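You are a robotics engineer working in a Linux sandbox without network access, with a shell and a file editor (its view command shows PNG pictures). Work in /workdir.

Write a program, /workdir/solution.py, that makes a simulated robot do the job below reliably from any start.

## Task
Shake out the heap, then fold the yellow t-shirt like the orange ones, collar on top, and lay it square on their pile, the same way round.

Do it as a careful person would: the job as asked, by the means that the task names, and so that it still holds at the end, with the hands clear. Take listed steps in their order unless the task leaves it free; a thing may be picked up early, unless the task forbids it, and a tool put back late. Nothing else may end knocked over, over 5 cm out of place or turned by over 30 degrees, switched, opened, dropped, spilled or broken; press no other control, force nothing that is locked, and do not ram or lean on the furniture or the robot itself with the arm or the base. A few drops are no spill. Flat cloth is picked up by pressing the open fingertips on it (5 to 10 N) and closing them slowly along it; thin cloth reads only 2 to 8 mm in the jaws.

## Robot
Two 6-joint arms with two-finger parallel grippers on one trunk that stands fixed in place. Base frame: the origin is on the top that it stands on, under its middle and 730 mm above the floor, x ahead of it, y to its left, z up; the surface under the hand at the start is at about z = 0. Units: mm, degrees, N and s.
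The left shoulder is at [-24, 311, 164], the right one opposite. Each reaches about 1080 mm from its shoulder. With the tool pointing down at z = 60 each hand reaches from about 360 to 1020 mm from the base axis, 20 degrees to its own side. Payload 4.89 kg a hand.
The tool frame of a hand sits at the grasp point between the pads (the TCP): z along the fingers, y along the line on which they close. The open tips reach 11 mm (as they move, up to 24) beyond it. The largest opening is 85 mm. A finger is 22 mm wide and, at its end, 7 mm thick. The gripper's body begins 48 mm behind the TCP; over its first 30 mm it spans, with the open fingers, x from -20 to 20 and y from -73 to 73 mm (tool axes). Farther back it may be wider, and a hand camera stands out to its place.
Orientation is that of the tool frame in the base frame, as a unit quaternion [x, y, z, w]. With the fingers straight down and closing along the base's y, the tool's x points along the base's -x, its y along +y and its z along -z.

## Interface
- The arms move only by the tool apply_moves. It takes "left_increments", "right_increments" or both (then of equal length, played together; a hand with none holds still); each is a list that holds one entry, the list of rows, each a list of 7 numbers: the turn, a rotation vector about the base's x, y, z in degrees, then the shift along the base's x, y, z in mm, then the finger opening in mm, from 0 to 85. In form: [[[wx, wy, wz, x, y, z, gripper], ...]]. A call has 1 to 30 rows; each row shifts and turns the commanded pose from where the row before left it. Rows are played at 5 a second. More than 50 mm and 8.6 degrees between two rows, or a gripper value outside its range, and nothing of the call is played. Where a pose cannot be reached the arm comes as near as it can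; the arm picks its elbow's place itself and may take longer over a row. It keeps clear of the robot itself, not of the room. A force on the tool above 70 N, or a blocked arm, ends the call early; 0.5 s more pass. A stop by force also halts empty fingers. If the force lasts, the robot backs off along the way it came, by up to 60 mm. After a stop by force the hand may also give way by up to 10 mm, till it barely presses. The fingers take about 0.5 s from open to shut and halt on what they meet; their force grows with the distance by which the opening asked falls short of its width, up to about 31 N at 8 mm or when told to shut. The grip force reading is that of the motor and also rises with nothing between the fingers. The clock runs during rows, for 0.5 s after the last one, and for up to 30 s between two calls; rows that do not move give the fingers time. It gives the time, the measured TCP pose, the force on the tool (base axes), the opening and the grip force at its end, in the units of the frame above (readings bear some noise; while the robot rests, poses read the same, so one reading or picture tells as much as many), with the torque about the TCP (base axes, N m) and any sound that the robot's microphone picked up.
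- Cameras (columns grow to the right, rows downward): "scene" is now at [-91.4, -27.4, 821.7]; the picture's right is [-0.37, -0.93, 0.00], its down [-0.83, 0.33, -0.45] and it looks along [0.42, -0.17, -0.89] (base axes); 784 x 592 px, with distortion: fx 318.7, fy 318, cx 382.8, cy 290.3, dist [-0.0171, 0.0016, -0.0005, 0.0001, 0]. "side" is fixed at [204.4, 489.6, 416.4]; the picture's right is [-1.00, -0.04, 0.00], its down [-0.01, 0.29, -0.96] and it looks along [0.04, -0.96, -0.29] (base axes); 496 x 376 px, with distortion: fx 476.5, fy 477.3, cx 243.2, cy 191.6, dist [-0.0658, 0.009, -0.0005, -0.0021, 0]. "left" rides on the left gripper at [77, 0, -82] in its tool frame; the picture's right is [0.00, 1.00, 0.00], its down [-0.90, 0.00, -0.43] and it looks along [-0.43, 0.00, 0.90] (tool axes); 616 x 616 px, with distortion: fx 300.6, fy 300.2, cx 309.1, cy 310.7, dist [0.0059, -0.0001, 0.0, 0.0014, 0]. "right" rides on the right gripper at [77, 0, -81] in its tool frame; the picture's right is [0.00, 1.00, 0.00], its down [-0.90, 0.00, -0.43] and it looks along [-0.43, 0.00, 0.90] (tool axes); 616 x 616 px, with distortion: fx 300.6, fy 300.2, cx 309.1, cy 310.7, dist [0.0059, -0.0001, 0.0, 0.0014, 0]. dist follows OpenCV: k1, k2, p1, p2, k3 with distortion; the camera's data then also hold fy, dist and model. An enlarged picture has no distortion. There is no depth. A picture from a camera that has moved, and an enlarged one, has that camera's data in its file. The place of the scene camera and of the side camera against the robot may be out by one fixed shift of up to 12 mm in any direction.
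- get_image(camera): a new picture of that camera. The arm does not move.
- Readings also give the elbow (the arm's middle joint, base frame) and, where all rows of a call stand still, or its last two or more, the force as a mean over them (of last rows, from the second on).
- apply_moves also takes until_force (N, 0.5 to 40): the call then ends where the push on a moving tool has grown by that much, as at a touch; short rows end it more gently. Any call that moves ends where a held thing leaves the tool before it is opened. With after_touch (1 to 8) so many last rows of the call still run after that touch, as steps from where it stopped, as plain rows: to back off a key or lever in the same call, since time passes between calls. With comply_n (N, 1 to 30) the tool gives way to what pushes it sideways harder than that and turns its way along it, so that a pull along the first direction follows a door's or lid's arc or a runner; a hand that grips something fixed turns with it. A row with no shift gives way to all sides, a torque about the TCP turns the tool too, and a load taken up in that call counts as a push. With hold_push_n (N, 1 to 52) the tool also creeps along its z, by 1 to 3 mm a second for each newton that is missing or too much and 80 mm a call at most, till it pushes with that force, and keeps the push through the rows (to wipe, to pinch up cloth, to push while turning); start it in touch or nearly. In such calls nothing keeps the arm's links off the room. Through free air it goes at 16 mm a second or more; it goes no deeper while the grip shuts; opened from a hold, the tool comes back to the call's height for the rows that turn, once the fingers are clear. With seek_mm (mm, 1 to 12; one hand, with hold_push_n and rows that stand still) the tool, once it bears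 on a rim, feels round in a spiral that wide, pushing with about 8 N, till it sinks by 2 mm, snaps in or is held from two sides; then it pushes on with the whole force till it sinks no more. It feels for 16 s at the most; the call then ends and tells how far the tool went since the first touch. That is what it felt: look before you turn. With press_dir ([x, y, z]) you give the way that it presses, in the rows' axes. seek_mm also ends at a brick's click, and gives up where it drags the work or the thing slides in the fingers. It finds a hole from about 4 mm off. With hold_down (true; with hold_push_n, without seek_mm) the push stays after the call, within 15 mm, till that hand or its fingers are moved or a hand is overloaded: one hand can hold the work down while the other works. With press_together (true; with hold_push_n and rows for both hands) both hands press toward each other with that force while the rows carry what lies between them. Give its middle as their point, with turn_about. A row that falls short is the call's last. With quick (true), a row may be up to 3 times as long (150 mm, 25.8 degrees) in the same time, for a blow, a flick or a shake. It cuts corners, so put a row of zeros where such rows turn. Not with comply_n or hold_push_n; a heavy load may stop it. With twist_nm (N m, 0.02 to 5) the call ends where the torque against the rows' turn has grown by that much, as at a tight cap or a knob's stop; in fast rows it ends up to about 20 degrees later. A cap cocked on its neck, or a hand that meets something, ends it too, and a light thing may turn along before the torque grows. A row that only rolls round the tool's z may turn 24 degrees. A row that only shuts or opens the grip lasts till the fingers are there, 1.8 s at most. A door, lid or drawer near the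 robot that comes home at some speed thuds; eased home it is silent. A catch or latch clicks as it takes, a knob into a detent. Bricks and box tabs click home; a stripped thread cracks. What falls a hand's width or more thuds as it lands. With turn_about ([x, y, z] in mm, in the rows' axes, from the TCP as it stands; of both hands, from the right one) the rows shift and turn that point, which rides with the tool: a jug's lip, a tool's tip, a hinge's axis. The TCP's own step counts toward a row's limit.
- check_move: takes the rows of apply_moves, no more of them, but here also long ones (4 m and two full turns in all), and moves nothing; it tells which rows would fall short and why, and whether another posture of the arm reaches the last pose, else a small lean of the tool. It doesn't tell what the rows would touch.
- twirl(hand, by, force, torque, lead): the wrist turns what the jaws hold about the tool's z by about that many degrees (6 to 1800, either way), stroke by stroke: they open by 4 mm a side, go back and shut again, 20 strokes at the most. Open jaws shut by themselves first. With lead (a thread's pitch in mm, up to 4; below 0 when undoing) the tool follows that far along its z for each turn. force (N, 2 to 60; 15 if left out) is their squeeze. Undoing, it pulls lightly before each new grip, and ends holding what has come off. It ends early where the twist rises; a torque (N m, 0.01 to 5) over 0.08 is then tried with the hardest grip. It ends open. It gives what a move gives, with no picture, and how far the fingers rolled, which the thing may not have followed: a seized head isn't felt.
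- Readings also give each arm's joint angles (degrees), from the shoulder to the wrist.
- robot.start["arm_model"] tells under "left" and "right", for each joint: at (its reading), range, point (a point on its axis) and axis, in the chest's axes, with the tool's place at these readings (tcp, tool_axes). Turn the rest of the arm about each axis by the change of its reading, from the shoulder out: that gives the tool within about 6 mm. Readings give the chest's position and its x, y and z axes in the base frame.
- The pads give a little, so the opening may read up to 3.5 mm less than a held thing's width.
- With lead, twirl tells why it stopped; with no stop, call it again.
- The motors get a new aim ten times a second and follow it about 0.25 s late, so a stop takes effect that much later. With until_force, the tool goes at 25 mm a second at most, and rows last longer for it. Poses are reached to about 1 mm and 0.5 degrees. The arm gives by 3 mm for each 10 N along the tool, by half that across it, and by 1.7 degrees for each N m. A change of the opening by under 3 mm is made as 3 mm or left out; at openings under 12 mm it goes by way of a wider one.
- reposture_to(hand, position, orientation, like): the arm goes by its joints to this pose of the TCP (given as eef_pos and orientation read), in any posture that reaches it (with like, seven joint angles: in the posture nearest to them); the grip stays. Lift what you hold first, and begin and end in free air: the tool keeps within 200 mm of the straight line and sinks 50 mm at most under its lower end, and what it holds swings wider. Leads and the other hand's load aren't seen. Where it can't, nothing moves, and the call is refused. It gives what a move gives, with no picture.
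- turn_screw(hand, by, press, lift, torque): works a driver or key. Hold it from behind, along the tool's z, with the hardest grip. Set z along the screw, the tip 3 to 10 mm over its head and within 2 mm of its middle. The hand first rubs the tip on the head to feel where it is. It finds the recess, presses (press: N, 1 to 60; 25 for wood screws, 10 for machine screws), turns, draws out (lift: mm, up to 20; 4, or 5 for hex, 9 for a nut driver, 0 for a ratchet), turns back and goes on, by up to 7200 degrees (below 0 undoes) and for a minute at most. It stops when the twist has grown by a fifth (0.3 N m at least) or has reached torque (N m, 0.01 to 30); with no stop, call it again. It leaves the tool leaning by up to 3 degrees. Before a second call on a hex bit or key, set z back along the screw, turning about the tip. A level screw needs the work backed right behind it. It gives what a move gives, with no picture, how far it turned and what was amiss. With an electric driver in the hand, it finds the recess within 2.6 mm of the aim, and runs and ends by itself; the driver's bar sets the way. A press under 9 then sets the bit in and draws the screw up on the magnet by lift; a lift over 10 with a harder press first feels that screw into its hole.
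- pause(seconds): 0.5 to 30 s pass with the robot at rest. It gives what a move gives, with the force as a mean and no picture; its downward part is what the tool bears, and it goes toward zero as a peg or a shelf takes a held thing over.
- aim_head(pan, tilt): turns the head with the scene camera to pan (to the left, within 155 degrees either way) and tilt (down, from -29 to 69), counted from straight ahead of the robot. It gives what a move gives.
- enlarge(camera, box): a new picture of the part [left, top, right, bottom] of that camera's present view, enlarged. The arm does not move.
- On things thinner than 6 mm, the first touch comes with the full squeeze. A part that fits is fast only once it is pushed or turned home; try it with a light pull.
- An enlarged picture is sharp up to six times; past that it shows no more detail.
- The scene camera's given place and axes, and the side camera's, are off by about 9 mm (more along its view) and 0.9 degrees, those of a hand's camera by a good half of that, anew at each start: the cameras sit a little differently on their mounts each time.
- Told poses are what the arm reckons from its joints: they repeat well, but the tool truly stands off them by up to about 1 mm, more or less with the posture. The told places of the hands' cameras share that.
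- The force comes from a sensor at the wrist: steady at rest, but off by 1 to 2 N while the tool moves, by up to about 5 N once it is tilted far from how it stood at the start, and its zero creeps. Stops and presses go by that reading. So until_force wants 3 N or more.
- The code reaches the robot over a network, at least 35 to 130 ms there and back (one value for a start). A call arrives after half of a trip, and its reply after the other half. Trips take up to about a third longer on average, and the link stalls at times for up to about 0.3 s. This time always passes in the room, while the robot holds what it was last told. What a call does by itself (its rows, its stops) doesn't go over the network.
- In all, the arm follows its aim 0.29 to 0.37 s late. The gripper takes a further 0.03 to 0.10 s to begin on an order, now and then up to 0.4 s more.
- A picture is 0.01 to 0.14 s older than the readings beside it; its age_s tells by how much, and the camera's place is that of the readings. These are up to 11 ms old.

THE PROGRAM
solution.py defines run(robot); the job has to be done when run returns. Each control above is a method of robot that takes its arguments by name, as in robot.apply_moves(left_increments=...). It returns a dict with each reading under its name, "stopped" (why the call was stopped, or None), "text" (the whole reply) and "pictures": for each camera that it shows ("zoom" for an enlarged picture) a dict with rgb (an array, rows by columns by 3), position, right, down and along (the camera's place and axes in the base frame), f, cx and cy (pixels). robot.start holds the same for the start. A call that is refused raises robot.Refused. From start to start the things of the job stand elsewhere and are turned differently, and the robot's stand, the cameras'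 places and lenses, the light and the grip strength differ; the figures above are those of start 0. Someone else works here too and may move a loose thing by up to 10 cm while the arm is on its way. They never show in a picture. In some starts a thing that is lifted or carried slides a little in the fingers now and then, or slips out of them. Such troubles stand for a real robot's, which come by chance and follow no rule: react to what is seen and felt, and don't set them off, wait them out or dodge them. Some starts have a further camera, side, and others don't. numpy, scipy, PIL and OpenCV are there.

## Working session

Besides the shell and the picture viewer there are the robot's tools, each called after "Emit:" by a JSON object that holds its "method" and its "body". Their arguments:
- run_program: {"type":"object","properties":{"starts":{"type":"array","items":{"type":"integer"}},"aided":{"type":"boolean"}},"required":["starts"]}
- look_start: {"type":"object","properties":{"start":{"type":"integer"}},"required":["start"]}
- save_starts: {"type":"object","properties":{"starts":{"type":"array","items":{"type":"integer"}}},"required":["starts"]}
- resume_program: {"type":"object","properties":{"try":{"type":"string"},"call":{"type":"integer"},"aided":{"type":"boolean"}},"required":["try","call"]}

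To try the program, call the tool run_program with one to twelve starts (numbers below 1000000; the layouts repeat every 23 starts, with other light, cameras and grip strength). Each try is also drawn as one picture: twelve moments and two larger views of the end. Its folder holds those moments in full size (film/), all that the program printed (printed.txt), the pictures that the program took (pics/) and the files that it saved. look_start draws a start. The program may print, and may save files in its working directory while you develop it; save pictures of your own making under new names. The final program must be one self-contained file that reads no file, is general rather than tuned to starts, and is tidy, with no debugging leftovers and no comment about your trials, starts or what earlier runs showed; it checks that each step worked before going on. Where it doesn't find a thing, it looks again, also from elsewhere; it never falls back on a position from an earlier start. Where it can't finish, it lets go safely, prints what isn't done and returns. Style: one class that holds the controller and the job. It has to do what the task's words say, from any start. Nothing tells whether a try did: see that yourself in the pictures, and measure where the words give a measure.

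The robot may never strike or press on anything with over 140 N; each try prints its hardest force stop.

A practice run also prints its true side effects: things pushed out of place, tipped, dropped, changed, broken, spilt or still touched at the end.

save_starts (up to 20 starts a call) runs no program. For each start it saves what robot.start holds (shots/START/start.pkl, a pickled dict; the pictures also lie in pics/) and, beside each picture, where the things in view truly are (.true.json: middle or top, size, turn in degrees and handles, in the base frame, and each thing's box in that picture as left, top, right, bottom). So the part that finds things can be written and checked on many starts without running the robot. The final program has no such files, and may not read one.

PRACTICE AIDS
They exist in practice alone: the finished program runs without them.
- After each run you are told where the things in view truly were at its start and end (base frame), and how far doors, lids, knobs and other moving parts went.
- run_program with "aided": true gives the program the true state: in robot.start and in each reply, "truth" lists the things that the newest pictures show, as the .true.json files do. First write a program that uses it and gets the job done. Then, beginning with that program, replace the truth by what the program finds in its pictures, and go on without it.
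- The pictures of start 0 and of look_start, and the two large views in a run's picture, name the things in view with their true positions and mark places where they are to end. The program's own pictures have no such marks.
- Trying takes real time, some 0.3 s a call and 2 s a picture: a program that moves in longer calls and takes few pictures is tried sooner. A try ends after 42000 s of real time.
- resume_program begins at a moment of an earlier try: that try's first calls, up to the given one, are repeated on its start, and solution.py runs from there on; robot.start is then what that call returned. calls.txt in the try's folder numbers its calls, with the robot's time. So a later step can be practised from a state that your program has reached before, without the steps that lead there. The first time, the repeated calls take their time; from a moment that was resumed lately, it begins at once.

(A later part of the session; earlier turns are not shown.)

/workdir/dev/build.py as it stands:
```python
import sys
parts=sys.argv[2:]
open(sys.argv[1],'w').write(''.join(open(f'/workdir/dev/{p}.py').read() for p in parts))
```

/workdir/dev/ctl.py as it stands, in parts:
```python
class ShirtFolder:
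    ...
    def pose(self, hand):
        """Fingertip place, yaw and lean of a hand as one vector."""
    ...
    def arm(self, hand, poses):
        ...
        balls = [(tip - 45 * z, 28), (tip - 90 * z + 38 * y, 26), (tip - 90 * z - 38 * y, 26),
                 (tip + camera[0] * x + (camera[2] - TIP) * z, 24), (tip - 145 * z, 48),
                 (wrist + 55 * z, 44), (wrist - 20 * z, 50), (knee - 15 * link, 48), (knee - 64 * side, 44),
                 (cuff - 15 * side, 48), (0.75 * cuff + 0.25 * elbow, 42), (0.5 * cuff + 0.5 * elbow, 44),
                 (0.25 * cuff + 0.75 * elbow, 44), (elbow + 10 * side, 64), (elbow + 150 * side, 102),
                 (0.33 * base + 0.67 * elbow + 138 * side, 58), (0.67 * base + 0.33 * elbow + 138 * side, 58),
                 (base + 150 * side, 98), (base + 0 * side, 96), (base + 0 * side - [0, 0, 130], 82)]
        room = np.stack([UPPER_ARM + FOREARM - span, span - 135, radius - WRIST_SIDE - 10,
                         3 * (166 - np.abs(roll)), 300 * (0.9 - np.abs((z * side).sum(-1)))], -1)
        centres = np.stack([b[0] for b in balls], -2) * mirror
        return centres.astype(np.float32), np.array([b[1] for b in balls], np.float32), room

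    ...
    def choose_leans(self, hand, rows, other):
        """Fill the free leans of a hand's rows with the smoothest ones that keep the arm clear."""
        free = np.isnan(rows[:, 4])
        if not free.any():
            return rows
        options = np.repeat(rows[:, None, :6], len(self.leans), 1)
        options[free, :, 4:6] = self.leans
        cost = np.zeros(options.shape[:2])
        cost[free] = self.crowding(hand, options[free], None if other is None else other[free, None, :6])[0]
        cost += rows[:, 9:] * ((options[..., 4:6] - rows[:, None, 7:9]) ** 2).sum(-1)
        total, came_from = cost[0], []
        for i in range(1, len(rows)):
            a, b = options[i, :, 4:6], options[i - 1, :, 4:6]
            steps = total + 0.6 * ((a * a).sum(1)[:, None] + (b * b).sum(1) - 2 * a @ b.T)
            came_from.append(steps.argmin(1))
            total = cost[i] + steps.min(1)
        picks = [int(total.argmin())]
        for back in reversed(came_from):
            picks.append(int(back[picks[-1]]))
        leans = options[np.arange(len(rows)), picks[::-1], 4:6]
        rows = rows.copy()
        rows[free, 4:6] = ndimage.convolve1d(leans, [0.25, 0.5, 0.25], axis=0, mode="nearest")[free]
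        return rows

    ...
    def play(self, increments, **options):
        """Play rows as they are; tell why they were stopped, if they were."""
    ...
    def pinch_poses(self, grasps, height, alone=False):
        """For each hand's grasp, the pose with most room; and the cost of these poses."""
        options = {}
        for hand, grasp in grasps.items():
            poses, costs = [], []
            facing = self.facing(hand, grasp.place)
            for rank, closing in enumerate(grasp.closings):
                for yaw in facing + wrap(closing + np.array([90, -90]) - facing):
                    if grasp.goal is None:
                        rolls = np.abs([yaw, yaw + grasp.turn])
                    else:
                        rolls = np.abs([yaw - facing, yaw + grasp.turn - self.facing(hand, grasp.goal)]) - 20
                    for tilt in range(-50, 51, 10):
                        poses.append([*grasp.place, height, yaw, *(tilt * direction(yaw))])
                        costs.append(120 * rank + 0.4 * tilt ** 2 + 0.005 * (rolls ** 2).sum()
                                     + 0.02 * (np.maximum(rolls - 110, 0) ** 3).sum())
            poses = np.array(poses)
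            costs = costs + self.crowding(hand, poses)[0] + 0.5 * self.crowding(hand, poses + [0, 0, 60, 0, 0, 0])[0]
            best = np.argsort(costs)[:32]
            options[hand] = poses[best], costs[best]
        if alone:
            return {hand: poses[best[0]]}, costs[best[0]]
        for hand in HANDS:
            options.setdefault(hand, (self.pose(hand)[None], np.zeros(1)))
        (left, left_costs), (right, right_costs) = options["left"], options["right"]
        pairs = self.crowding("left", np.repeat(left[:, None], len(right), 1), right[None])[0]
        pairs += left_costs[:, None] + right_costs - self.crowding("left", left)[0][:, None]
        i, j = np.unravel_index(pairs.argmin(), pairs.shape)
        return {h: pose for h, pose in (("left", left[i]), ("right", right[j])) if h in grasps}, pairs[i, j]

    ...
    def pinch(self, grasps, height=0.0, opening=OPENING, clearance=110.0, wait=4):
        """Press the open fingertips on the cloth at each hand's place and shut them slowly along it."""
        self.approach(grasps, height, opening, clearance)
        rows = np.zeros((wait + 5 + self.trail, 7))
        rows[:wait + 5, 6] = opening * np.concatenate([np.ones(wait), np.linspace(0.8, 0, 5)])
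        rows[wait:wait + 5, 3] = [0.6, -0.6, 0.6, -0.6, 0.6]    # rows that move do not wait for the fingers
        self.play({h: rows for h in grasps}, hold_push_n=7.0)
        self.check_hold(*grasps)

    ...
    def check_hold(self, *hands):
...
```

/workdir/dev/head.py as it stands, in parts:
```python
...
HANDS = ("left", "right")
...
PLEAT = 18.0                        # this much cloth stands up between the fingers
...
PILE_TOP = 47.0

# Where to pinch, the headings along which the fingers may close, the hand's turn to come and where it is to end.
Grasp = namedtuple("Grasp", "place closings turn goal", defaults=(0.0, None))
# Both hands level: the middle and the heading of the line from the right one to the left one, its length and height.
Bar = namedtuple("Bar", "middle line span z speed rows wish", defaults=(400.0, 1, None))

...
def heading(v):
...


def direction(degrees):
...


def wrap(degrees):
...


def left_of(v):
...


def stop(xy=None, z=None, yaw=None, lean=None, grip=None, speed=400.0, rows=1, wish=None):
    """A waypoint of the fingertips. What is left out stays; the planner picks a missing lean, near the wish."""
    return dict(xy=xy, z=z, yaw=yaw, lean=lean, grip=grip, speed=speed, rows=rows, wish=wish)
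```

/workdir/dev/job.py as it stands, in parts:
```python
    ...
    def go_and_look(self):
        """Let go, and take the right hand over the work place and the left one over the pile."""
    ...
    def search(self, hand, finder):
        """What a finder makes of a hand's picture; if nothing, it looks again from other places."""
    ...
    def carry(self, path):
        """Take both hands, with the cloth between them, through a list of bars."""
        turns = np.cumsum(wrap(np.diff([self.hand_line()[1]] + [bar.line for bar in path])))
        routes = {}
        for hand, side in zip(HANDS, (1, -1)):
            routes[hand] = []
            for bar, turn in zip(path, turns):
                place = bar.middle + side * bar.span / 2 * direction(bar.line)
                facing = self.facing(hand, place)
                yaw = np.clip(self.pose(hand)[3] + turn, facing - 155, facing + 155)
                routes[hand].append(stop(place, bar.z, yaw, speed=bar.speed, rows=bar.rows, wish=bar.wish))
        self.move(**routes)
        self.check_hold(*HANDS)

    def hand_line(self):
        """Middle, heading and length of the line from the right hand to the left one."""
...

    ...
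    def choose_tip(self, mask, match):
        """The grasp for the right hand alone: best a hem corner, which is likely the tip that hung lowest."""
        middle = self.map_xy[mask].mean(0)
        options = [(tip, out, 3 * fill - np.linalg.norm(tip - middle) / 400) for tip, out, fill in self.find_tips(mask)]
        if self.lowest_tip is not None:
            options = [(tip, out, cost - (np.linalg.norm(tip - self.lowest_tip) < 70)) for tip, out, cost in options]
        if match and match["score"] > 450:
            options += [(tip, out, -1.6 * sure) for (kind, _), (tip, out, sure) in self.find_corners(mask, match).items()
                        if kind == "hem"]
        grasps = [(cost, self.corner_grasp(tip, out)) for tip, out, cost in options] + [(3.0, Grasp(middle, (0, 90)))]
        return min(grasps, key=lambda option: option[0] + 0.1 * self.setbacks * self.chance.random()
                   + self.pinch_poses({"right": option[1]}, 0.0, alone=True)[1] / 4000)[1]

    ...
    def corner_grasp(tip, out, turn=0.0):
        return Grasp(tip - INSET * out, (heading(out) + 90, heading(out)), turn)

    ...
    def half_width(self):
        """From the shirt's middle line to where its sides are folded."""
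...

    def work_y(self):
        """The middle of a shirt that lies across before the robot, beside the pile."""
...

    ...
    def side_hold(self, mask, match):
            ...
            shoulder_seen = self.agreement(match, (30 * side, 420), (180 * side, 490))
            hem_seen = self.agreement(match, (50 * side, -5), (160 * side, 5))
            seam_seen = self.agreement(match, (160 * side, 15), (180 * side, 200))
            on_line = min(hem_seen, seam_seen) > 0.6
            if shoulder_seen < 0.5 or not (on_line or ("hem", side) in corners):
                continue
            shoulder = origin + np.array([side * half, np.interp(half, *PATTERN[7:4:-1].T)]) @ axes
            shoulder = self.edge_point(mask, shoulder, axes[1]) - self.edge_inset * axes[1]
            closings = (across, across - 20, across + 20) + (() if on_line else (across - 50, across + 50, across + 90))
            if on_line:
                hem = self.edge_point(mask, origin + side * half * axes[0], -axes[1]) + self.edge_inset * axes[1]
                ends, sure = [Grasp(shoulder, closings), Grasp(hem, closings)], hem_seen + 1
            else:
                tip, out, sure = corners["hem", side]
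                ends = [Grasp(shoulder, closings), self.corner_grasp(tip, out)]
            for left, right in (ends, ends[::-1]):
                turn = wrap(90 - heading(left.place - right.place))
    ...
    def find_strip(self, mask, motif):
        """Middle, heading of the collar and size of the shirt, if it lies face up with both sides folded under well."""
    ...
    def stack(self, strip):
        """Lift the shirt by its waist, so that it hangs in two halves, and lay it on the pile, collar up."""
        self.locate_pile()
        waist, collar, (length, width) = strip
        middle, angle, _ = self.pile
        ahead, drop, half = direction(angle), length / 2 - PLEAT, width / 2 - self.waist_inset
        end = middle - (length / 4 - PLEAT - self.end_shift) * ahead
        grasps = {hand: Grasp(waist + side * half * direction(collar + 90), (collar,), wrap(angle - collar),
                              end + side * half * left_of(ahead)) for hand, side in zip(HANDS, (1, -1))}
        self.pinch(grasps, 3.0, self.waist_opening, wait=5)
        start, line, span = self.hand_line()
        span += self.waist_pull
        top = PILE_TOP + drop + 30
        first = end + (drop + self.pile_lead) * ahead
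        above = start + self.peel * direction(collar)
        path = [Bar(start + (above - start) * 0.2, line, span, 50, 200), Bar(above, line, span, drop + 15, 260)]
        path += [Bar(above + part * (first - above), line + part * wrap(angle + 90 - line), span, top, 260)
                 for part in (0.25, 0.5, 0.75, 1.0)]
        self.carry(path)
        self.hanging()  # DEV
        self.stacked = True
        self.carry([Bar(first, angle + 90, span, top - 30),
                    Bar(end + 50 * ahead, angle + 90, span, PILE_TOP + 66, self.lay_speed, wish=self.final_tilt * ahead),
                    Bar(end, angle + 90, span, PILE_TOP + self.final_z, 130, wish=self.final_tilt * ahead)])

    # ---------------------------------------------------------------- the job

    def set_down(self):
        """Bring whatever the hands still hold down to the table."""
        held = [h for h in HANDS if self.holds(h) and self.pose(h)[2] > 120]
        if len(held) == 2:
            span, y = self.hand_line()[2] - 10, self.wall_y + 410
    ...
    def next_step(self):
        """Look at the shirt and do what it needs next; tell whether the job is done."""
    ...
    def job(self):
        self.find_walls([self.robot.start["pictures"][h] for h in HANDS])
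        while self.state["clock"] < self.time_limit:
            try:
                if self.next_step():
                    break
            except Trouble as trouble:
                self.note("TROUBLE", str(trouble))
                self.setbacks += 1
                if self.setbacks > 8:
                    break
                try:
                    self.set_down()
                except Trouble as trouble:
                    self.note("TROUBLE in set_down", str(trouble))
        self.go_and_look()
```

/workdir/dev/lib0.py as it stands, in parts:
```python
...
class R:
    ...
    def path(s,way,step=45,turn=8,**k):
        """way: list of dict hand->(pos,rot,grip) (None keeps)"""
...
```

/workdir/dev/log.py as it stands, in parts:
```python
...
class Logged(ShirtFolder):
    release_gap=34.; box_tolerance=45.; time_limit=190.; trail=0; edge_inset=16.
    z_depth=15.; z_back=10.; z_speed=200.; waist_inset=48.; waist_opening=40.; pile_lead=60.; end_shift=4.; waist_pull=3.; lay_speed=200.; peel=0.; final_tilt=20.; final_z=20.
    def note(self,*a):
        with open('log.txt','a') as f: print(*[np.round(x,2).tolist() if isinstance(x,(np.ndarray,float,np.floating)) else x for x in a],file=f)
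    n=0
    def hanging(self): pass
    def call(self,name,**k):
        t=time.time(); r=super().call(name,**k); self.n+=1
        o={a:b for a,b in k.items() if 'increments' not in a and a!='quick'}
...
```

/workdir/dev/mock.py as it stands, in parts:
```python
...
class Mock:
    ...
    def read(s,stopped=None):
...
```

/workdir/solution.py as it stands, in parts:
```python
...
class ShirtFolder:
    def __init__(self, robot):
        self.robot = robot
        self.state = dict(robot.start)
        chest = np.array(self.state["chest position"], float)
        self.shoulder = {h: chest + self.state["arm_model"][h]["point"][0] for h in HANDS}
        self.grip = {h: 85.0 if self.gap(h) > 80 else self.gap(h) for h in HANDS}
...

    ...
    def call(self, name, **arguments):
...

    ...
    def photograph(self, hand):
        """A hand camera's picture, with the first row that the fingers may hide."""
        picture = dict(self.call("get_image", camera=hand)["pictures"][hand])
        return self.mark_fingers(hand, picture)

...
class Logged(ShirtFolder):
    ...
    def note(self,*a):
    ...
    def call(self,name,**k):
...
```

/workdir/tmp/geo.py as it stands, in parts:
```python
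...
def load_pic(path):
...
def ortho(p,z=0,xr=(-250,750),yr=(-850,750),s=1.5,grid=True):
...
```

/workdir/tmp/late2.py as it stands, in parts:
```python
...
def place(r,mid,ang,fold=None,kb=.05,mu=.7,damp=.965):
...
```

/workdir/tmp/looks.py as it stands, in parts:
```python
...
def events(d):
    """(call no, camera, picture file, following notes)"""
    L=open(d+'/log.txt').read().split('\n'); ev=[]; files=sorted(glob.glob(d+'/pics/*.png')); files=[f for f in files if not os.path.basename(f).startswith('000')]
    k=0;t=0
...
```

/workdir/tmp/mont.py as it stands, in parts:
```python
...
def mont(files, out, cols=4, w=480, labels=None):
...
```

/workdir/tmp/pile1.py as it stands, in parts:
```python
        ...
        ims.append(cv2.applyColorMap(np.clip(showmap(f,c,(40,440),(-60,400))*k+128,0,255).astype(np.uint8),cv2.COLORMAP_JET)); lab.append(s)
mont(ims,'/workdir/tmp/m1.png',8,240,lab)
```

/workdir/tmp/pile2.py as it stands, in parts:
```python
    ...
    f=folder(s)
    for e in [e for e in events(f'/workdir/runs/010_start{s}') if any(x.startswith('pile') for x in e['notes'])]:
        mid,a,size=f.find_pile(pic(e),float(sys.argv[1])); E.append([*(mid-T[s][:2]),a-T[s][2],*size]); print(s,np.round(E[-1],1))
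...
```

```bash
cd /workdir; python3 - <<'E'
s=open('dev/job.py').read()
s=s.replace("""        path += [Bar(above + part * (first - above), line + part""","""        self.carry(path); self.hanging(); path = []  # DEV
        path += [Bar(above + part * (first - above), line + part""")
open('dev/job.py','w').write(s)
E
cat > dev/e7.py <<'E'

class Exp(Logged):
    def pic(self,c):
        try: return self.call('get_image',camera=c)['pictures'][c]
        except Exception: pass
    def views(self):
        for c in ('scene','side'): self.pic(c)
    def hanging(self): self.views()
    def locate_pile(self):
        super().locate_pile(); self.note('pile',*self.pile)
def run(robot):
    import os
    st=robot.start; keys=list(st)
    st.setdefault('chest position',[0.,0.,164.])
    if 'arm_model' not in st: st['arm_model']={'left':{'point':[[60.,420.,0.]]},'right':{'point':[[60.,-420.,0.]]}}
    f=Exp(robot); f.wall_x,f.wall_y=WALLS; f.sides_folded=True; f.box_tolerance=200.
    f.note('KEYS',keys,time.time(),os.getcwd(),os.path.exists('/workdir/dev/e7.py'),f.shoulder)
    for k,v in VARIANT.items(): setattr(f,k,v)
    try:
        f.locate_pile(); f.stack(f.find_strip(*f.search('right',f.find_shirt))); f.go_and_look(); f.pic('left'); f.pic('right')
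    except Exception as e:
        f.note(traceback.format_exc()); print('FAIL',f.state.get('clock'),repr(e)[:100])
    f.views(); f.note('END',time.time())
WALLS=(646.,-656.)
VARIANT={}
E
python3 - <<'E'
import pickle
for k in (0,10,20):
    st=pickle.load(open(f'/workdir/shots/{k}/start.pkl','rb')); print(st['chest position'],st['arm_model']['left']['point'][0],st['arm_model']['right']['point'][0])
E
sed -n 63,67p runs/010_start10/calls.txt; python3 dev/build.py solution.py head ctl survey match job log e7; python3 -m py_compile solution.py
```

```text
[-0.1, 0.1, 164.0] [60.0, 420.0, 0.0] [60.0, -420.0, 0.0]
[-0.0, -0.2, 163.8] [60.0, 420.0, 0.0] [60.0, -420.0, 0.0]
[0.0, 0.0, 164.0] [60.0, 420.0, 0.0] [60.0, -420.0, 0.0]
63 143.2 s get_image
64 143.3 s get_image
65 146.5 s apply_moves
66 146.6 s get_image
67 146.7 s get_image
```

Emit:
{"method": "resume_program", "body": {"try": "010_start20", "call": 57}}

```text
start 20: the program ran to its end; ended at 146 s after 17 calls; force stops 0; side effects: none; picture: runs/011_start20/film.png
truly, at the start (base frame, mm): yellow t-shirt middle [263.0, -119.0, 35.0], its own corners (two of the hem, then the upper outer ends) [[259.0, -200.0, 2.0], [240.0, -124.0, 1.0], [361.0, -102.0, 1.0], [190.0, -180.0, 3.0]], the middle of its top edge [316.0, -28.0, 2.0], 17% lying open; folded orange t-shirt middle [218.0, 207.0, 37.0], turned -86.0 degrees; folded orange t-shirt middle [219.0, 201.0, 16.0], turned -89.0 degrees; laundry board middle [217.0, 200.0, 3.0], turned -87.0 degrees
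truly, at the end (base frame, mm): yellow t-shirt middle [223.0, 214.0, 59.0], its own corners (two of the hem, then the upper outer ends) [[334.0, 312.0, 53.0], [341.0, 155.0, 54.0], [272.0, 233.0, 52.0], [275.0, 199.0, 59.0]], the middle of its top edge [346.0, 216.0, 50.0], 30% lying open; folded orange t-shirt middle [218.0, 207.0, 37.0], turned -86.0 degrees; folded orange t-shirt middle [219.0, 201.0, 16.0], turned -89.0 degrees
```

Emit:
{"method": "resume_program", "body": {"try": "010_start10", "call": 65}}

```text
start 10: the program ran to its end; ended at 169 s after 17 calls; force stops 0; side effects: none; picture: runs/012_start10/film.png
truly, at the start (base frame, mm): yellow t-shirt middle [283.0, -137.0, 35.0], its own corners (two of the hem, then the upper outer ends) [[288.0, -56.0, 2.0], [306.0, -132.0, 1.0], [185.0, -153.0, 1.0], [356.0, -76.0, 3.0]], the middle of its top edge [230.0, -228.0, 2.0], 17% lying open; folded orange t-shirt middle [244.0, 128.0, 37.0], turned -90.0 degrees; folded orange t-shirt middle [242.0, 119.0, 16.0], turned -93.0 degrees; laundry board middle [243.0, 121.0, 3.0], turned -91.0 degrees; blue shorts middle [502.0, 333.0, 33.0], its own corners (two of the hem, then the upper outer ends) [[554.0, 324.0, 1.0], [549.0, 441.0, 1.0], [441.0, 456.0, 3.0], [414.0, 306.0, 3.0]], the middle of its top edge [485.0, 411.0, 1.0], 18% lying open
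truly, at the end (base frame, mm): yellow t-shirt middle [241.0, 128.0, 60.0], its own corners (two of the hem, then the upper outer ends) [[368.0, 200.0, 52.0], [352.0, 44.0, 61.0], [290.0, 147.0, 57.0], [312.0, 114.0, 55.0]], the middle of its top edge [361.0, 125.0, 51.0], 29% lying open; folded orange t-shirt middle [244.0, 128.0, 37.0], turned -90.0 degrees; folded orange t-shirt middle [242.0, 119.0, 16.0], turned -93.0 degrees
```

```bash
cd /workdir; for d in 011_start20 012_start10; do grep -v get_image runs/$d/log.txt | sed 's/left joints.*//' | cut -c1-330; done; cat > tmp/fin.py <<'E'
from common import *
ims=[];lab=[]
for d in sys.argv[1:]:
    ev=events('/workdir/runs/'+d)
    b=[e for e in ev if any(x.startswith('box') for x in e['notes'])][-1]
    e=[e for e in ev if e['cam']=='left'][-1]; pl=[x for x in open('/workdir/runs/'+d+'/log.txt') if x.startswith('pile')][-1]; px,py=eval(pl[5:pl.index(']')+1])
    ims+=[ortho(load_pic(e['file']),62,(px-180,px+180),(py-200,py+200),0.8)]; lab+=[d]
    sides=[e for e in ev if e['cam']=='side' and e['file']]; sc=[e for e in ev if e['cam']=='scene']
    ims+=[cv2.imread(sides[0]['file']),cv2.imread(sides[1]['file']),cv2.imread(sides[-1]['file'])]; lab+=['']*3
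mont(ims,'/workdir/tmp/m1.png',4,496,lab)
E
cd tmp; python3 fin.py 011_start20 012_start10
```

```text
KEYS ['stopped', 'text', 'clock', 'left_eef_pos', 'left_orientation', 'left_force', 'left_moment', 'left_finger_gap', 'left_grasp_force', 'left_joint angles', 'left_elbow', 'right_eef_pos', 'right_orientation', 'right_force', 'right_moment', 'right_finger_gap', 'right_grasp_force', 'right_joint angles', 'right_elbow', "
pile [220.49, 208.87] 1.44 [220.16, 200.47]
box [443.14, -217.05] -88.0 [476.68, 202.22] [13.07, 14.24]
== stack 121.7
pile [221.19, 208.32] 1.13 [221.13, 199.71]
pinch {'left': [496.0, -215.0], 'right': [390.0, -219.0]}
#4 t=125.2 real=23 apply_moves [11] {}  
      left [497, -216, 7, -178, -10, 0] F [-0.1, 0.0, 0.7] gap 40.0
      right [390, -218, 7, 2, 10, 0] F [-0.5, -0.4, 0.8] gap 39.7
#5 t=133.7 real=218 apply_moves [10] {'hold_push_n': 7.0}  
      left [497, -215, 6, -178, -10, -1] F [1.4, 0.2, 6.2] gap 8.0
      right [392, -219, 6, 2, 10, 1] F [-0.3, -1.7, 6.6] gap 6.7
#6 t=136.5 real=74 apply_moves [6] {}  
      left [498, -215, 234, -178, 0, 0] F [-0.2, 0.4, -0.4] gap 4.5
      right [391, -218, 235, 2, 10, 10] F [-1.0, 0.2, 0.2] gap 6.7
#9 t=140.0 real=90 apply_moves [12] {}  
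      left [403, 267, 296, -89, 0, 0] F [0.0, -0.4, -0.5] gap 3.8
      right [405, 158, 297, 91, 10, 10] F [-1.3, -0.6, 0.4] gap 6.4
#12 t=143.3 real=95 apply_moves [11] {}  
      left [124, 261, 68, -89, 0, 20] F [1.7, -1.5, 3.8] gap 3.8
      right [125, 152, 68, 91, 10, 37] F [-0.8, 1.2, 2.7] gap 6.4
#13 t=146.1 real=41 apply_moves [9] {}  
      left [301, 184, 431, 0, 0, 0] F [0.4, 0.1, 0.2] gap 85.1
      right [394, -236, 449, 0, 0, 0] F [-0.3, -0.6, -0.6] gap 85.1
END 1798687338.53
KEYS ['stopped', 'text', 'clock', 'left_eef_pos', 'left_orientation', 'left_force', 'left_moment', 'left_finger_gap', 'left_grasp_force', 'left_joint angles', 'left_elbow', 'right_eef_pos', 'right_orientation', 'right_force', 'right_moment', 'right_finger_gap', 'right_grasp_force', 'right_joint angles', 'right_elbow', "
pile [235.83, 123.69] -2.92 [229.67, 204.16]
box [441.21, -253.98] 88.0 [473.93, 194.85] [13.07, 17.19]
== stack 146.5
pile [236.05, 122.69] -2.5 [230.18, 202.76]
pinch {'left': [392.0, -252.0], 'right': [491.0, -256.0]}
#4 t=149.2 real=12 apply_moves [7] {}  
      left [392, -252, 9, -2, 20, 0] F [0.3, -0.4, 0.0] gap 40.5
      right [490, -256, 8, -2, -10, 0] F [-1.5, 0.2, 0.1] gap 40.5
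#5 t=157.2 real=204 apply_moves [10] {'hold_push_n': 7.0}  
      left [395, -252, 7, -2, 20, 0] F [0.6, -0.4, 7.9] gap 7.6
      right [491, -256, 6, -2, -10, 0] F [-1.4, 1.4, 5.9] gap 4.1
#6 t=159.0 real=47 apply_moves [5] {}  
      left [393, -251, 234, -2, 30, 0] F [0.6, -0.5, -1.2] gap 6.8
      right [492, -256, 233, -2, -10, 40] F [-0.4, 2.1, -0.4] gap 3.5
#9 t=162.5 real=89 apply_moves [9] {}  
      left [420, 163, 295, -92, 20, 0] F [0.4, -0.9, -0.5] gap 6.5
      right [417, 64, 297, -92, -10, 30] F [-0.4, 2.5, -0.4] gap 3.5
#12 t=165.7 real=82 apply_moves [11] {}  
      left [142, 177, 67, -92, 10, 0] F [0.1, -1.5, 0.5] gap 6.5
      right [138, 76, 67, -89, 10, 40] F [2.1, 3.2, 1.5] gap 3.5
#13 t=168.7 real=48 apply_moves [9] {}  
      left [301, 184, 429, 0, 0, 0] F [0.2, 0.1, -0.6] gap 85.3
      right [394, -236, 451, 0, 0, 0] F [-0.6, 0.7, -0.4] gap 84.8
END 1798690776.82
```

View /workdir/tmp/m1.png

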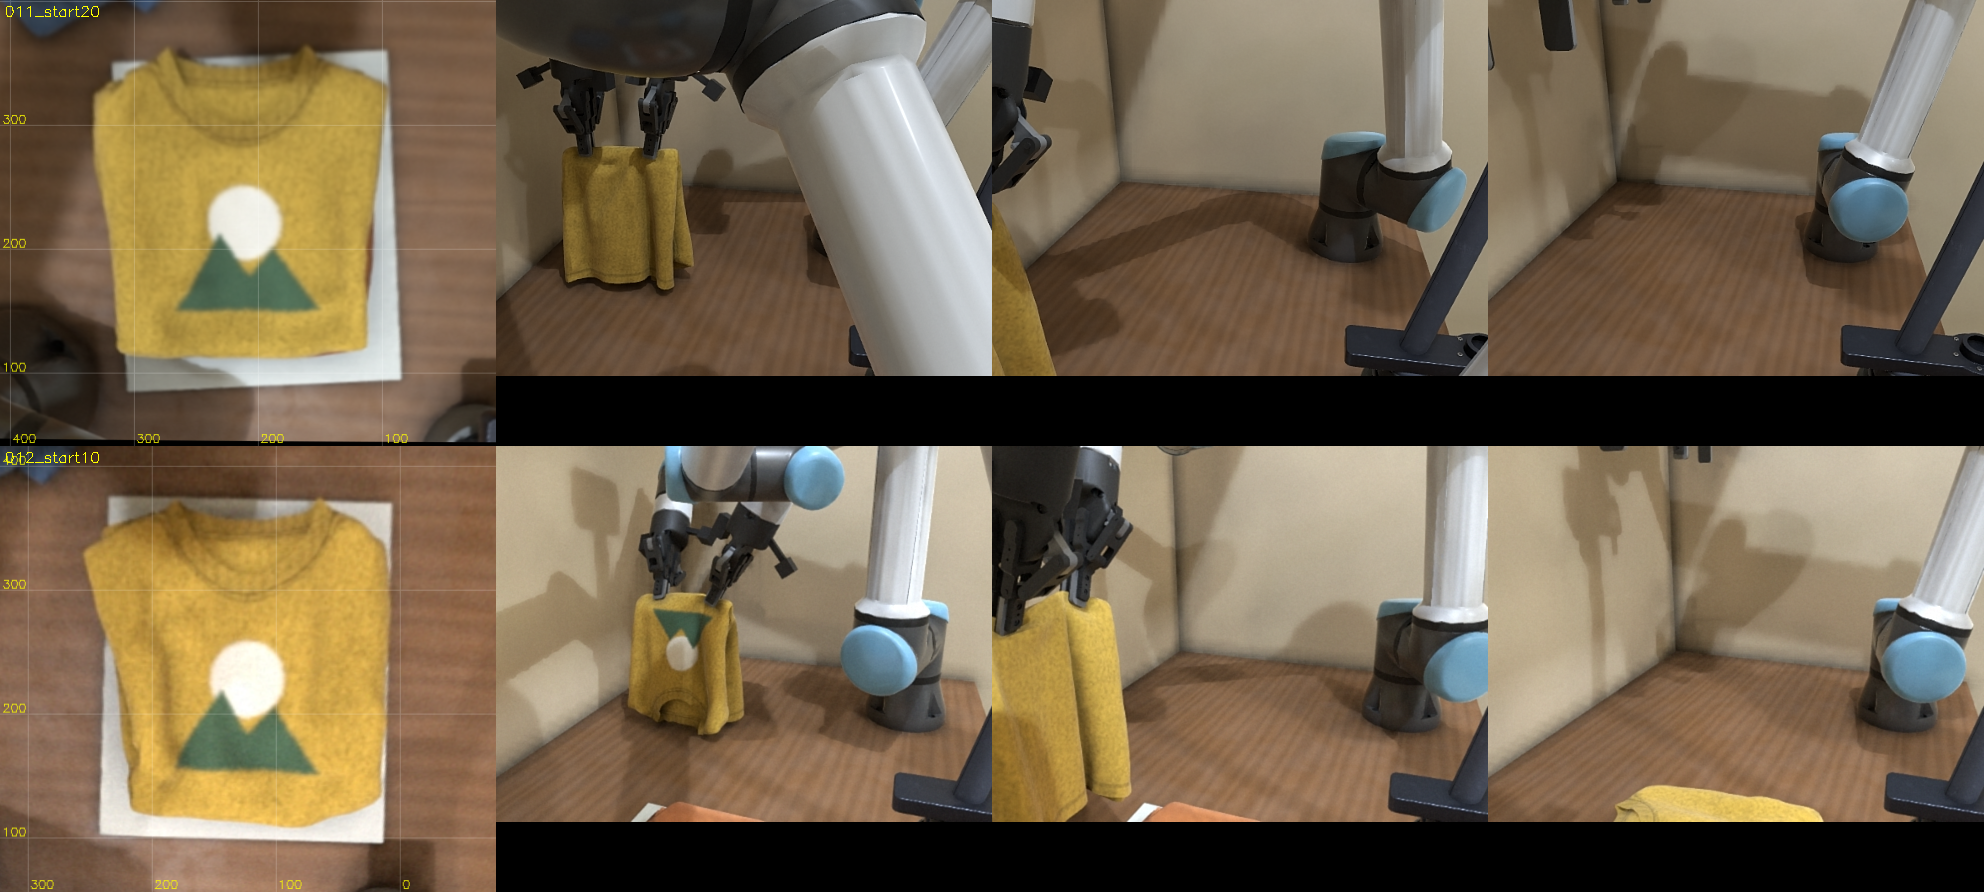

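```bash
cd /workdir; python3 - <<'E'
s=open('dev/head.py').read()
s=s.replace('''"middle line span z speed rows wish", defaults=(400.0, 1, None))''','''"middle line span z speed rows leans", defaults=(400.0, 1, None))''')
s=s.replace("its length and height.\n","its length and height;\n# then the speed and least number of rows on the way there, and each hand's wished lean along and across the line.\n")
open('dev/head.py','w').write(s)
s=open('dev/ctl.py').read()
s=s.replace("options[free, :, 4:6] = self.leans\n","options[free, :, 4:6] = self.leans + (rows[free, None, 7:9] + 5) % 10 - 5\n")
old=s[s.index("        rows = np.zeros((wait + 5 + self.trail, 7))"):s.index("        self.check_hold(*grasps)")]
new='''        rows = np.zeros((wait + 6, 7))
        rows[:, 6] = np.concatenate([np.full(wait, opening), np.linspace(opening, 12, 5)[1:], [0, 0]])
        rows[wait:, 3] = [0.6, -0.6] * 3    # rows that move do not wait for the fingers
        if self.split:
            self.play({h: rows[:-2] for h in grasps}, hold_push_n=7.0)
            self.play({h: rows[-2:] for h in grasps})
        else:
            self.play({h: rows[:-1] for h in grasps}, hold_push_n=7.0)
'''
s=s.replace(old,new)
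open('dev/ctl.py','w').write(s)
s=open('dev/job.py').read()
s=s.replace("""                routes[hand].append(stop(place, bar.z, yaw, speed=bar.speed, rows=bar.rows, wish=bar.wish))""",
"""                wish = bar.leans and bar.leans[hand] @ np.stack([direction(bar.line), direction(bar.line - 90)])
                routes[hand].append(stop(place, bar.z, yaw, speed=bar.speed, rows=bar.rows, wish=wish))""")
old=s[s.index("        ahead, drop, half = direction(angle)"):s.index("    # ---------------------------------------------------------------- the job")]
new='''        ahead, drop, half = direction(angle), length / 2 - PLEAT, width / 2 - self.waist_inset
        waist = waist + self.waist_shift * direction(collar)
        end = middle - (length / 4 - PLEAT - self.end_shift) * ahead
        grasps = {hand: Grasp(waist + side * half * direction(collar + 90), (collar,), wrap(angle - collar),
                              end + side * half * left_of(ahead)) for hand, side in zip(HANDS, (1, -1))}
        self.pinch(grasps, 3.0, self.waist_opening, wait=5)
        start, line, span = self.hand_line()
        span += self.waist_pull

        def leans(inward, forward=0.0):
            return {hand: np.array([pinched[hand] - side * inward, forward]) for hand, side in zip(HANDS, (1, -1))}

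        pinched = {hand: self.pose(hand)[4:6] @ direction(line) for hand in HANDS}
        top = PILE_TOP + drop + 30
        first = end + (drop + self.pile_lead) * ahead
        path = [Bar(start, line, span, 50, 200, leans=leans(0)), Bar(start, line, span, drop + 15, 260, leans=leans(self.inward))]
        self.carry(path); self.hanging(); path = []  # DEV
        path += [Bar(start + part * (first - start), line + part * wrap(angle + 90 - line), span, top, 260, leans=leans(self.inward))
                 for part in (0.25, 0.5, 0.75, 1.0)]
        self.stacked = True
        self.carry(path + [Bar(first, angle + 90, span, top - 30, rows=3, leans=leans(self.inward)),
                           Bar(end + 140 * ahead, angle + 90, span, PILE_TOP + 125, self.lay_speed, leans=leans(self.inward)),
                           Bar(end + 50 * ahead, angle + 90, span, PILE_TOP + 66, self.lay_speed, leans=leans(self.inward / 2, self.final_tilt)),
                           Bar(end, angle + 90, span, PILE_TOP + self.final_z, 130, leans=leans(0, self.final_tilt))])

'''
s=s.replace(old,new)
open('dev/job.py','w').write(s)
s=open('dev/log.py').read()
s=s.replace("end_shift=4.;","end_shift=-3.; waist_shift=5.; inward=14.; split=1;")
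open('dev/log.py','w').write(s)
E
python3 dev/build.py tmp/sol.py head ctl survey match job log ids e4; cd tmp; cat > plan1.py <<'E'
from late2 import *
for s in sys.argv[1:]:
  for ang in (90,-90):
    r=Mock(int(s)); f=m.Exp(r); f.wall_x,f.wall_y=r.wx,r.wy; notes=[]; f.plans.clear()
    f.note=lambda *a: notes.append(' '.join(str(np.round(x,1).tolist() if isinstance(x,(np.ndarray,float,np.floating)) else x) for x in a))
    f.go_and_look(); f.locate_pile(); place(r,np.array([r.wx-95-f.half_width(),f.work_y()]),ang,f.half_width()); f.sides_folded=True
    try: f.next_step(); f.go_and_look()
    except m.Trouble as e: notes.append('TROUBLE '+str(e))
    print(s,ang,*[n[:100] for n in notes if n.startswith(('TROU','      tight'))],sep=' | ')
    P=max(f.plans,key=lambda p:len(p['left']))
    for h in ('left','right'): print('    ',h[0],*[np.round(P[h][i]).astype(int).tolist() for i in (0,-12,-8,-4,-1)])
E
OMP_NUM_THREADS=1 python3 plan1.py 10 20 6 13 19 1 2>&1 | grep -v -i -E "warn|U=\("
```

```text
10 | 90
     l [392, -255, 233, 0, 33, 0] [418, 182, 265, -90, 0, -34] [308, 182, 191, -90, 0, -34] [190, 182, 113, -90, 8, -10] [140, 182, 67, -90, 10, -1]
     r [502, -255, 233, 0, -13, 0] [418, 74, 265, -90, 0, 24] [308, 74, 191, -90, 0, 24] [190, 74, 113, -90, 18, 27] [140, 74, 67, -90, 12, 31]
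10 | -90
     l [502, -261, 233, -180, -3, 0] [418, 182, 265, -90, 0, -24] [308, 182, 191, -90, 0, -24] [190, 182, 113, -90, 11, -7] [140, 182, 67, -90, 10, -1]
     r [392, -261, 233, 0, 23, 0] [418, 74, 265, 90, 0, 24] [308, 74, 191, 90, 0, 24] [190, 74, 113, 90, 18, 17] [140, 74, 67, 90, 10, 11]
20 | 90
     l [390, -207, 233, 0, 33, 0] [389, 274, 265, -86, 2, -34] [279, 267, 191, -86, 0, -22] [161, 259, 113, -86, 0, 12] [112, 256, 67, -86, -6, 21]
     r [502, -207, 233, 0, -13, 0] [396, 164, 265, -86, -2, 24] [286, 156, 191, -86, -2, 24] [169, 148, 113, -86, 17, 46] [119, 145, 67, -85, 9, 52]
20 | -90
     l [500, -213, 233, -180, -6, 0] [389, 273, 265, -86, 2, -24] [279, 266, 191, -86, 2, -22] [161, 258, 113, -86, 9, 14] [112, 254, 67, -86, 1, 21]
     r [390, -213, 233, 0, 23, 0] [396, 164, 265, 94, -2, 24] [286, 157, 191, 94, -2, 24] [169, 149, 113, 94, 10, 26] [119, 146, 67, 94, 9, 32]
6 | 90
     l [390, -207, 233, 0, 33, 0] [368, 276, 265, -90, 0, -34] [258, 276, 191, -90, 0, -14] [140, 275, 113, -90, 1, 20] [90, 275, 67, -90, -10, 29]
     r [502, -207, 233, 0, -13, 0] [368, 165, 265, -90, 0, 24] [258, 164, 191, -90, 0, 26] [140, 164, 113, -86, 11, 54] [90, 164, 67, -81, 0, 61]
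6 | -90
     l [502, -213, 233, -180, -6, 0] [368, 276, 265, -90, 0, -24] [258, 276, 191, -90, 0, -14] [140, 275, 113, -90, 8, 20] [90, 275, 67, -90, 0, 30]
     r [390, -213, 233, 0, 23, 0] [368, 165, 265, 90, 0, 24] [258, 165, 191, 90, 0, 24] [140, 164, 113, 90, 11, 34] [90, 164, 67, 90, 0, 41]
13 | 90
     l [342, -167, 233, 0, 33, 0] [332, 278, 265, -87, 2, -32] [221, 273, 191, -87, 2, -4] [104, 267, 113, -87, 20, 24] [54, 264, 67, -87, 38, 23]
     r [452, -167, 233, 0, -13, 0] [337, 170, 265, -87, -1, 24] [227, 164, 191, -87, -1, 34] [110, 158, 113, -83, -13, 48] [60, 155, 67, -78, -21, 42]
13 | -90
     l [450, -173, 233, -180, -6, 0] [332, 278, 265, -87, 1, -24] [221, 273, 191, -87, 1, -4] [104, 267, 113, -87, 14, 24] [54, 264, 67, -87, 38, 23]
     r [340, -173, 233, 0, 23, 0] [337, 170, 265, 93, -1, 24] [227, 164, 191, 93, -1, 24] [110, 158, 113, 93, 0, 35] [60, 155, 67, 93, -8, 32]
19 | 90
     l [342, -257, 233, 0, 33, 0] [315, 264, 265, -90, 0, -32] [205, 265, 191, -90, 2, -4] [87, 266, 113, -90, 28, 23] [37, 266, 67, -90, 40, 19]
     r [452, -257, 233, 0, -13, 0] [315, 155, 265, -90, 0, 24] [204, 156, 191, -90, 0, 34] [87, 157, 113, -81, -9, 47] [37, 157, 67, -76, -10, 33]
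19 | -90
     l [452, -263, 233, -180, -3, 0] [315, 264, 265, -90, 0, -14] [205, 265, 191, -90, 0, -4] [87, 266, 113, -90, 18, 23] [37, 266, 67, -90, 30, 29]
     r [342, -263, 233, 0, 23, 0] [315, 155, 265, 90, 0, 24] [204, 156, 191, 90, 0, 24] [87, 157, 113, 90, 1, 34] [37, 157, 67, 90, -17, 30]
1 | 90 |       tight left -12 arm (3, 17) row 5 of 7 [243, -257, 21, -1, 10, 0, 40] |       tight left -24 arm (3, 17) row 5 of 7 [243, -257, 21, -1, 10, 0, 40] |       tight right 2 wallx 6 row 4 of 6 [350, -258, 23, 0, -20, 0, 40] |       tight left -12 arm (3, 17) row 5 of 7 [243, -257, 21, -1, 10, 0, 40] | TROUBLE no free way for the left arm
Traceback (most recent call last):
  File "/workdir/tmp/plan1.py", line 11, in <module>
    for h in ('left','right'): print('    ',h[0],*[np.round(P[h][i]).astype(int).tolist() for i in (0,-12,-8,-4,-1)])
                                                            ~~~~^^^
IndexError: list index out of range
```

```bash
cd /workdir; python3 - <<'E'
s=open('dev/head.py').read()
s=s.replace('''# Where to pinch, the headings along which the fingers may close, the hand's turn to come and where it is to end.
Grasp = namedtuple("Grasp", "place closings turn goal", defaults=(0.0, None))''','''# Where to pinch, the yaws that the hand may have there (the best first) and its turn to come.
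Grasp = namedtuple("Grasp", "place yaws turn", defaults=(0.0,))''')
s=s.replace('''def stop(''','''def closing_along(*headings):
    """The yaws at which the fingers close along these headings."""
    return [wrap(line + quarter) for line in headings for quarter in (90, -90)]


def stop(''')
open('dev/head.py','w').write(s)
s=open('dev/ctl.py').read()
old=s[s.index("            facing = self.facing(hand, grasp.place)\n"):s.index("            poses = np.array(poses)")]
new='''            for rank, yaw in enumerate(grasp.yaws):
                rolls = np.abs([yaw, yaw + grasp.turn]) * (len(grasp.yaws) > 1)
                for tilt in range(-50, 51, 10):
                    poses.append([*grasp.place, height, yaw, *(tilt * direction(yaw))])
                    costs.append(120 * (rank // 2) + 0.4 * tilt ** 2 + 0.005 * (rolls ** 2).sum()
                                 + 0.02 * (np.maximum(rolls - 110, 0) ** 3).sum())
'''
s=s.replace(old,new)
s=s.replace("3 * (166 - np.abs(roll))","6 * (168 - np.abs(roll))")
open('dev/ctl.py','w').write(s)
s=open('dev/job.py').read()
s=s.replace("Grasp(middle, (0, 90))","Grasp(middle, closing_along(0, 90))").replace("(heading(out) + 90, heading(out)), turn)","closing_along(heading(out) + 90, heading(out)), turn)")
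s=s.replace("closings = (across, across - 20, across + 20) + (() if on_line else (across - 50, across + 50, across + 90))","closings = closing_along(*(across + skew for skew in (0, -20, 20) + (() if on_line else (-50, 50, 90))))")
s=s.replace("""        grasps = {hand: Grasp(waist + side * half * direction(collar + 90), (collar,), wrap(angle - collar),
                              end + side * half * left_of(ahead)) for hand, side in zip(HANDS, (1, -1))}
""","""        grasps = {}
        for hand, side in zip(HANDS, (1, -1)):      # the cameras point away from each other
            place = waist + side * half * direction(collar + 90)
            facing = self.facing(hand, place)
            grasps[hand] = Grasp(place, [facing + np.clip(wrap(collar - 90 * side - facing + 20 * side) - 20 * side, -158, 158)])
""")
s=s.replace("facing - 155, facing + 155","facing - 158, facing + 158")
open('dev/job.py','w').write(s)
E
python3 dev/build.py tmp/sol.py head ctl survey match job log ids e4; cd tmp; OMP_NUM_THREADS=1 python3 plan1.py 10 20 6 13 19 2>&1 | grep -v -i -E "warn|U=\("
```

```text
10 | 90
     l [392, -255, 233, 0, 33, 0] [418, 182, 265, -90, 0, -34] [308, 182, 191, -90, 0, -34] [190, 182, 113, -90, 8, -10] [140, 182, 67, -90, 10, -1]
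     r [501, -255, 233, 162, -13, 0] [418, 74, 265, 72, 0, 24] [308, 74, 191, 72, 0, 24] [190, 74, 113, 72, 18, 16] [140, 74, 67, 72, 10, 10]
10 | -90
     l [502, -261, 233, -180, -3, 0] [418, 182, 265, -90, 0, -24] [308, 182, 191, -90, 0, -24] [190, 182, 113, -90, 11, -7] [140, 182, 67, -90, 10, -1]
     r [392, -261, 233, 0, 23, 0] [418, 74, 265, 90, 0, 24] [308, 74, 191, 90, 0, 24] [190, 74, 113, 90, 18, 17] [140, 74, 67, 90, 10, 11]
20 | 90
     l [390, -207, 233, 0, 33, 0] [389, 274, 265, -86, 2, -34] [279, 267, 191, -86, 0, -22] [161, 259, 113, -86, 8, 14] [112, 256, 67, -86, 1, 21]
     r [502, -207, 233, 168, -13, 0] [396, 164, 265, 82, -2, 24] [286, 156, 191, 82, -2, 24] [169, 148, 113, 82, 10, 26] [119, 145, 67, 82, 9, 32]
20 | -90
     l [500, -213, 233, -180, -6, 0] [389, 273, 265, -86, 2, -24] [279, 266, 191, -86, 2, -22] [161, 258, 113, -86, 9, 14] [112, 254, 67, -86, 1, 21]
     r [390, -213, 233, 0, 23, 0] [396, 164, 265, 94, -2, 24] [286, 157, 191, 94, -2, 24] [169, 149, 113, 94, 10, 26] [119, 146, 67, 94, 9, 32]
6 | 90
     l [390, -207, 233, 0, 33, 0] [368, 276, 265, -90, 0, -34] [258, 276, 191, -90, 0, -14] [140, 275, 113, -90, 8, 20] [90, 275, 67, -90, 0, 29]
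     r [502, -207, 233, 168, -13, 0] [368, 165, 265, 78, 0, 24] [258, 165, 191, 78, 0, 24] [140, 164, 113, 78, 11, 34] [90, 164, 67, 78, 0, 40]
6 | -90
     l [502, -213, 233, -180, -6, 0] [368, 276, 265, -90, 0, -24] [258, 276, 191, -90, 0, -14] [140, 275, 113, -90, 8, 20] [90, 275, 67, -90, 0, 30]
     r [390, -213, 233, 0, 23, 0] [368, 165, 265, 90, 0, 24] [258, 165, 191, 90, 0, 24] [140, 164, 113, 90, 11, 34] [90, 164, 67, 90, 0, 41]
13 | 90
     l [342, -167, 233, 0, 33, 0] [332, 278, 265, -87, 2, -32] [221, 273, 191, -87, 2, -4] [104, 266, 113, -87, 15, 24] [54, 264, 67, -87, 38, 23]
     r [452, -167, 233, 174, -13, 0] [337, 170, 265, 87, -1, 24] [227, 164, 191, 87, -1, 24] [110, 158, 113, 87, 0, 35] [60, 155, 67, 87, -8, 32]
13 | -90
     l [450, -173, 233, -180, -6, 0] [332, 278, 265, -87, 1, -24] [221, 273, 191, -87, 1, -4] [104, 267, 113, -87, 14, 24] [54, 264, 67, -87, 38, 23]
     r [340, -173, 233, 0, 23, 0] [337, 170, 265, 93, -1, 24] [227, 164, 191, 93, -1, 24] [110, 158, 113, 93, 0, 35] [60, 155, 67, 93, -8, 32]
19 | 90
     l [342, -257, 233, 0, 33, 0] [315, 264, 265, -90, 0, -32] [205, 265, 191, -90, 2, -4] [87, 266, 113, -90, 21, 23] [37, 266, 67, -90, 40, 19]
     r [451, -257, 233, 162, -13, 0] [315, 155, 265, 72, 0, 24] [204, 156, 191, 72, 0, 24] [87, 157, 113, 72, -2, 34] [37, 157, 67, 72, -20, 20]
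19 | -90
     l [452, -263, 233, -180, -3, 0] [315, 264, 265, -90, 0, -14] [205, 265, 191, -90, 0, -4] [87, 266, 113, -90, 18, 23] [37, 266, 67, -90, 30, 29]
     r [342, -263, 233, 0, 23, 0] [315, 155, 265, 90, 0, 24] [204, 156, 191, 90, 0, 24] [87, 157, 113, 90, 1, 34] [37, 157, 67, 90, -17, 30]
```

```bash
cd /workdir; python3 dev/build.py solution.py head ctl survey match job log e7; python3 -m py_compile solution.py
```

```text
(no output)
```

Emit:
{"method": "resume_program", "body": {"try": "010_start10", "call": 65}}

```text
start 10: the program ran to its end; ended at 166 s after 15 calls; force stops 0; side effects: none; picture: runs/013_start10/film.png
truly, at the start (base frame, mm): yellow t-shirt middle [283.0, -137.0, 35.0], its own corners (two of the hem, then the upper outer ends) [[288.0, -56.0, 2.0], [306.0, -132.0, 1.0], [185.0, -153.0, 1.0], [356.0, -76.0, 3.0]], the middle of its top edge [230.0, -228.0, 2.0], 17% lying open; folded orange t-shirt middle [244.0, 128.0, 37.0], turned -90.0 degrees; folded orange t-shirt middle [242.0, 119.0, 16.0], turned -93.0 degrees; laundry board middle [243.0, 121.0, 3.0], turned -91.0 degrees; blue shorts middle [502.0, 333.0, 33.0], its own corners (two of the hem, then the upper outer ends) [[554.0, 324.0, 1.0], [549.0, 441.0, 1.0], [441.0, 456.0, 3.0], [414.0, 306.0, 3.0]], the middle of its top edge [485.0, 411.0, 1.0], 18% lying open
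truly, at the end (base frame, mm): yellow t-shirt middle [231.0, 120.0, 57.0], its own corners (two of the hem, then the upper outer ends) [[351.0, 138.0, 54.0], [336.0, -5.0, 8.0], [280.0, 151.0, 61.0], [282.0, 87.0, 59.0]], the middle of its top edge [353.0, 123.0, 53.0], 30% lying open; folded orange t-shirt middle [235.0, 131.0, 37.0], turned -93.0 degrees; folded orange t-shirt middle [240.0, 119.0, 16.0], turned -93.0 degrees
```

```bash
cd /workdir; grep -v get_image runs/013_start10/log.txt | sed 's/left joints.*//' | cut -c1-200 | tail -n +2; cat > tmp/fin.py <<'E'
from common import *
ims=[];lab=[]
for d in sys.argv[1:]:
    ev=events('/workdir/runs/'+d)
    e=[e for e in ev if e['cam']=='left'][-1]; pl=[x for x in open('/workdir/runs/'+d+'/log.txt') if x.startswith('pile')][-1]; px,py=eval(pl[5:pl.index(']')+1])
    ims+=[ortho(load_pic(e['file']),62,(px-180,px+180),(py-200,py+200),0.8)]; lab+=[d]
    sides=[e for e in ev if e['cam']=='side' and e['file']]
    ims+=[cv2.imread(sides[0]['file'])[60:330,:300]]; lab+=['']
    fl=sorted(glob.glob(f'/workdir/runs/{d}/film/*.png')); print(len(fl),fl[-5:])
    for k in (8,9,10): ims.append(cv2.imread(fl[k])[130:480,150:540]); lab.append(k)
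mont(ims,'/workdir/tmp/m1.png',5,400,lab)
E
cd tmp; python3 fin.py 013_start10 012_start10
```

```text
pile [235.84, 123.6] -2.95 [229.66, 204.13]
box [441.04, -253.44] 88.5 [474.54, 196.24] [12.75, 14.79]
== stack 146.5
pile [236.07, 122.7] -2.46 [230.17, 202.7]
pinch {'left': [391.0, -247.0], 'right': [491.0, -250.0]}
#4 t=150.0 real=13 apply_moves [11] {}  
      left [391, -247, 9, -1, 20, 0] F [0.0, -0.4, -0.4] gap 40.0
      right [491, -250, 7, 163, -10, 3] F [-0.6, 0.1, 0.9] gap 40.0
#5 t=153.3 real=68 apply_moves [9] {'hold_push_n': 7.0}  
      left [394, -248, 7, -1, 20, -1] F [0.5, -1.5, 7.5] gap 11.9
      right [492, -250, 6, 163, -9, 3] F [-0.5, -1.1, 7.9] gap 11.6
#6 t=155.2 real=57 apply_moves [2] {}  
      left [394, -248, 7, -1, 20, 0] F [1.0, 0.1, 7.2] gap 6.8
      right [492, -249, 6, 163, -9, 3] F [-0.7, 0.4, 7.8] gap 4.1
#7 t=157.0 real=51 apply_moves [5] {}  
      left [392, -247, 233, -1, 33, 0] F [0.6, -0.8, -0.9] gap 6.5
      right [491, -249, 235, 163, -13, 0] F [-1.2, 0.3, -0.5] gap 4.1
#10 t=162.8 real=153 apply_moves [23] {}  
      left [135, 177, 66, -92, 9, -2] F [0.5, -0.5, 0.5] gap 5.1
      right [131, 77, 66, 72, 10, 16] F [1.9, 0.3, 0.8] gap 3.5
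#11 t=165.7 real=51 apply_moves [9] {}  
      left [300, 183, 430, 0, -5, 0] F [-0.3, 0.2, 0.0] gap 85.3
      right [396, -236, 451, 0, 0, 0] F [-0.2, 0.8, -0.4] gap 85.3
END 1798700890.88
12 ['/workdir/runs/013_start10/film/07_112s.png', '/workdir/runs/013_start10/film/08_134s.png', '/workdir/runs/013_start10/film/09_153s.png', '/workdir/runs/013_start10/film/10_166s.png', '/workdir/runs/013_start10/film/11_166s.png']
12 ['/workdir/runs/012_start10/film/07_112s.png', '/workdir/runs/012_start10/film/08_134s.png', '/workdir/runs/012_start10/film/09_157s.png', '/workdir/runs/012_start10/film/10_163s.png', '/workdir/runs/012_start10/film/11_169s.png']
```

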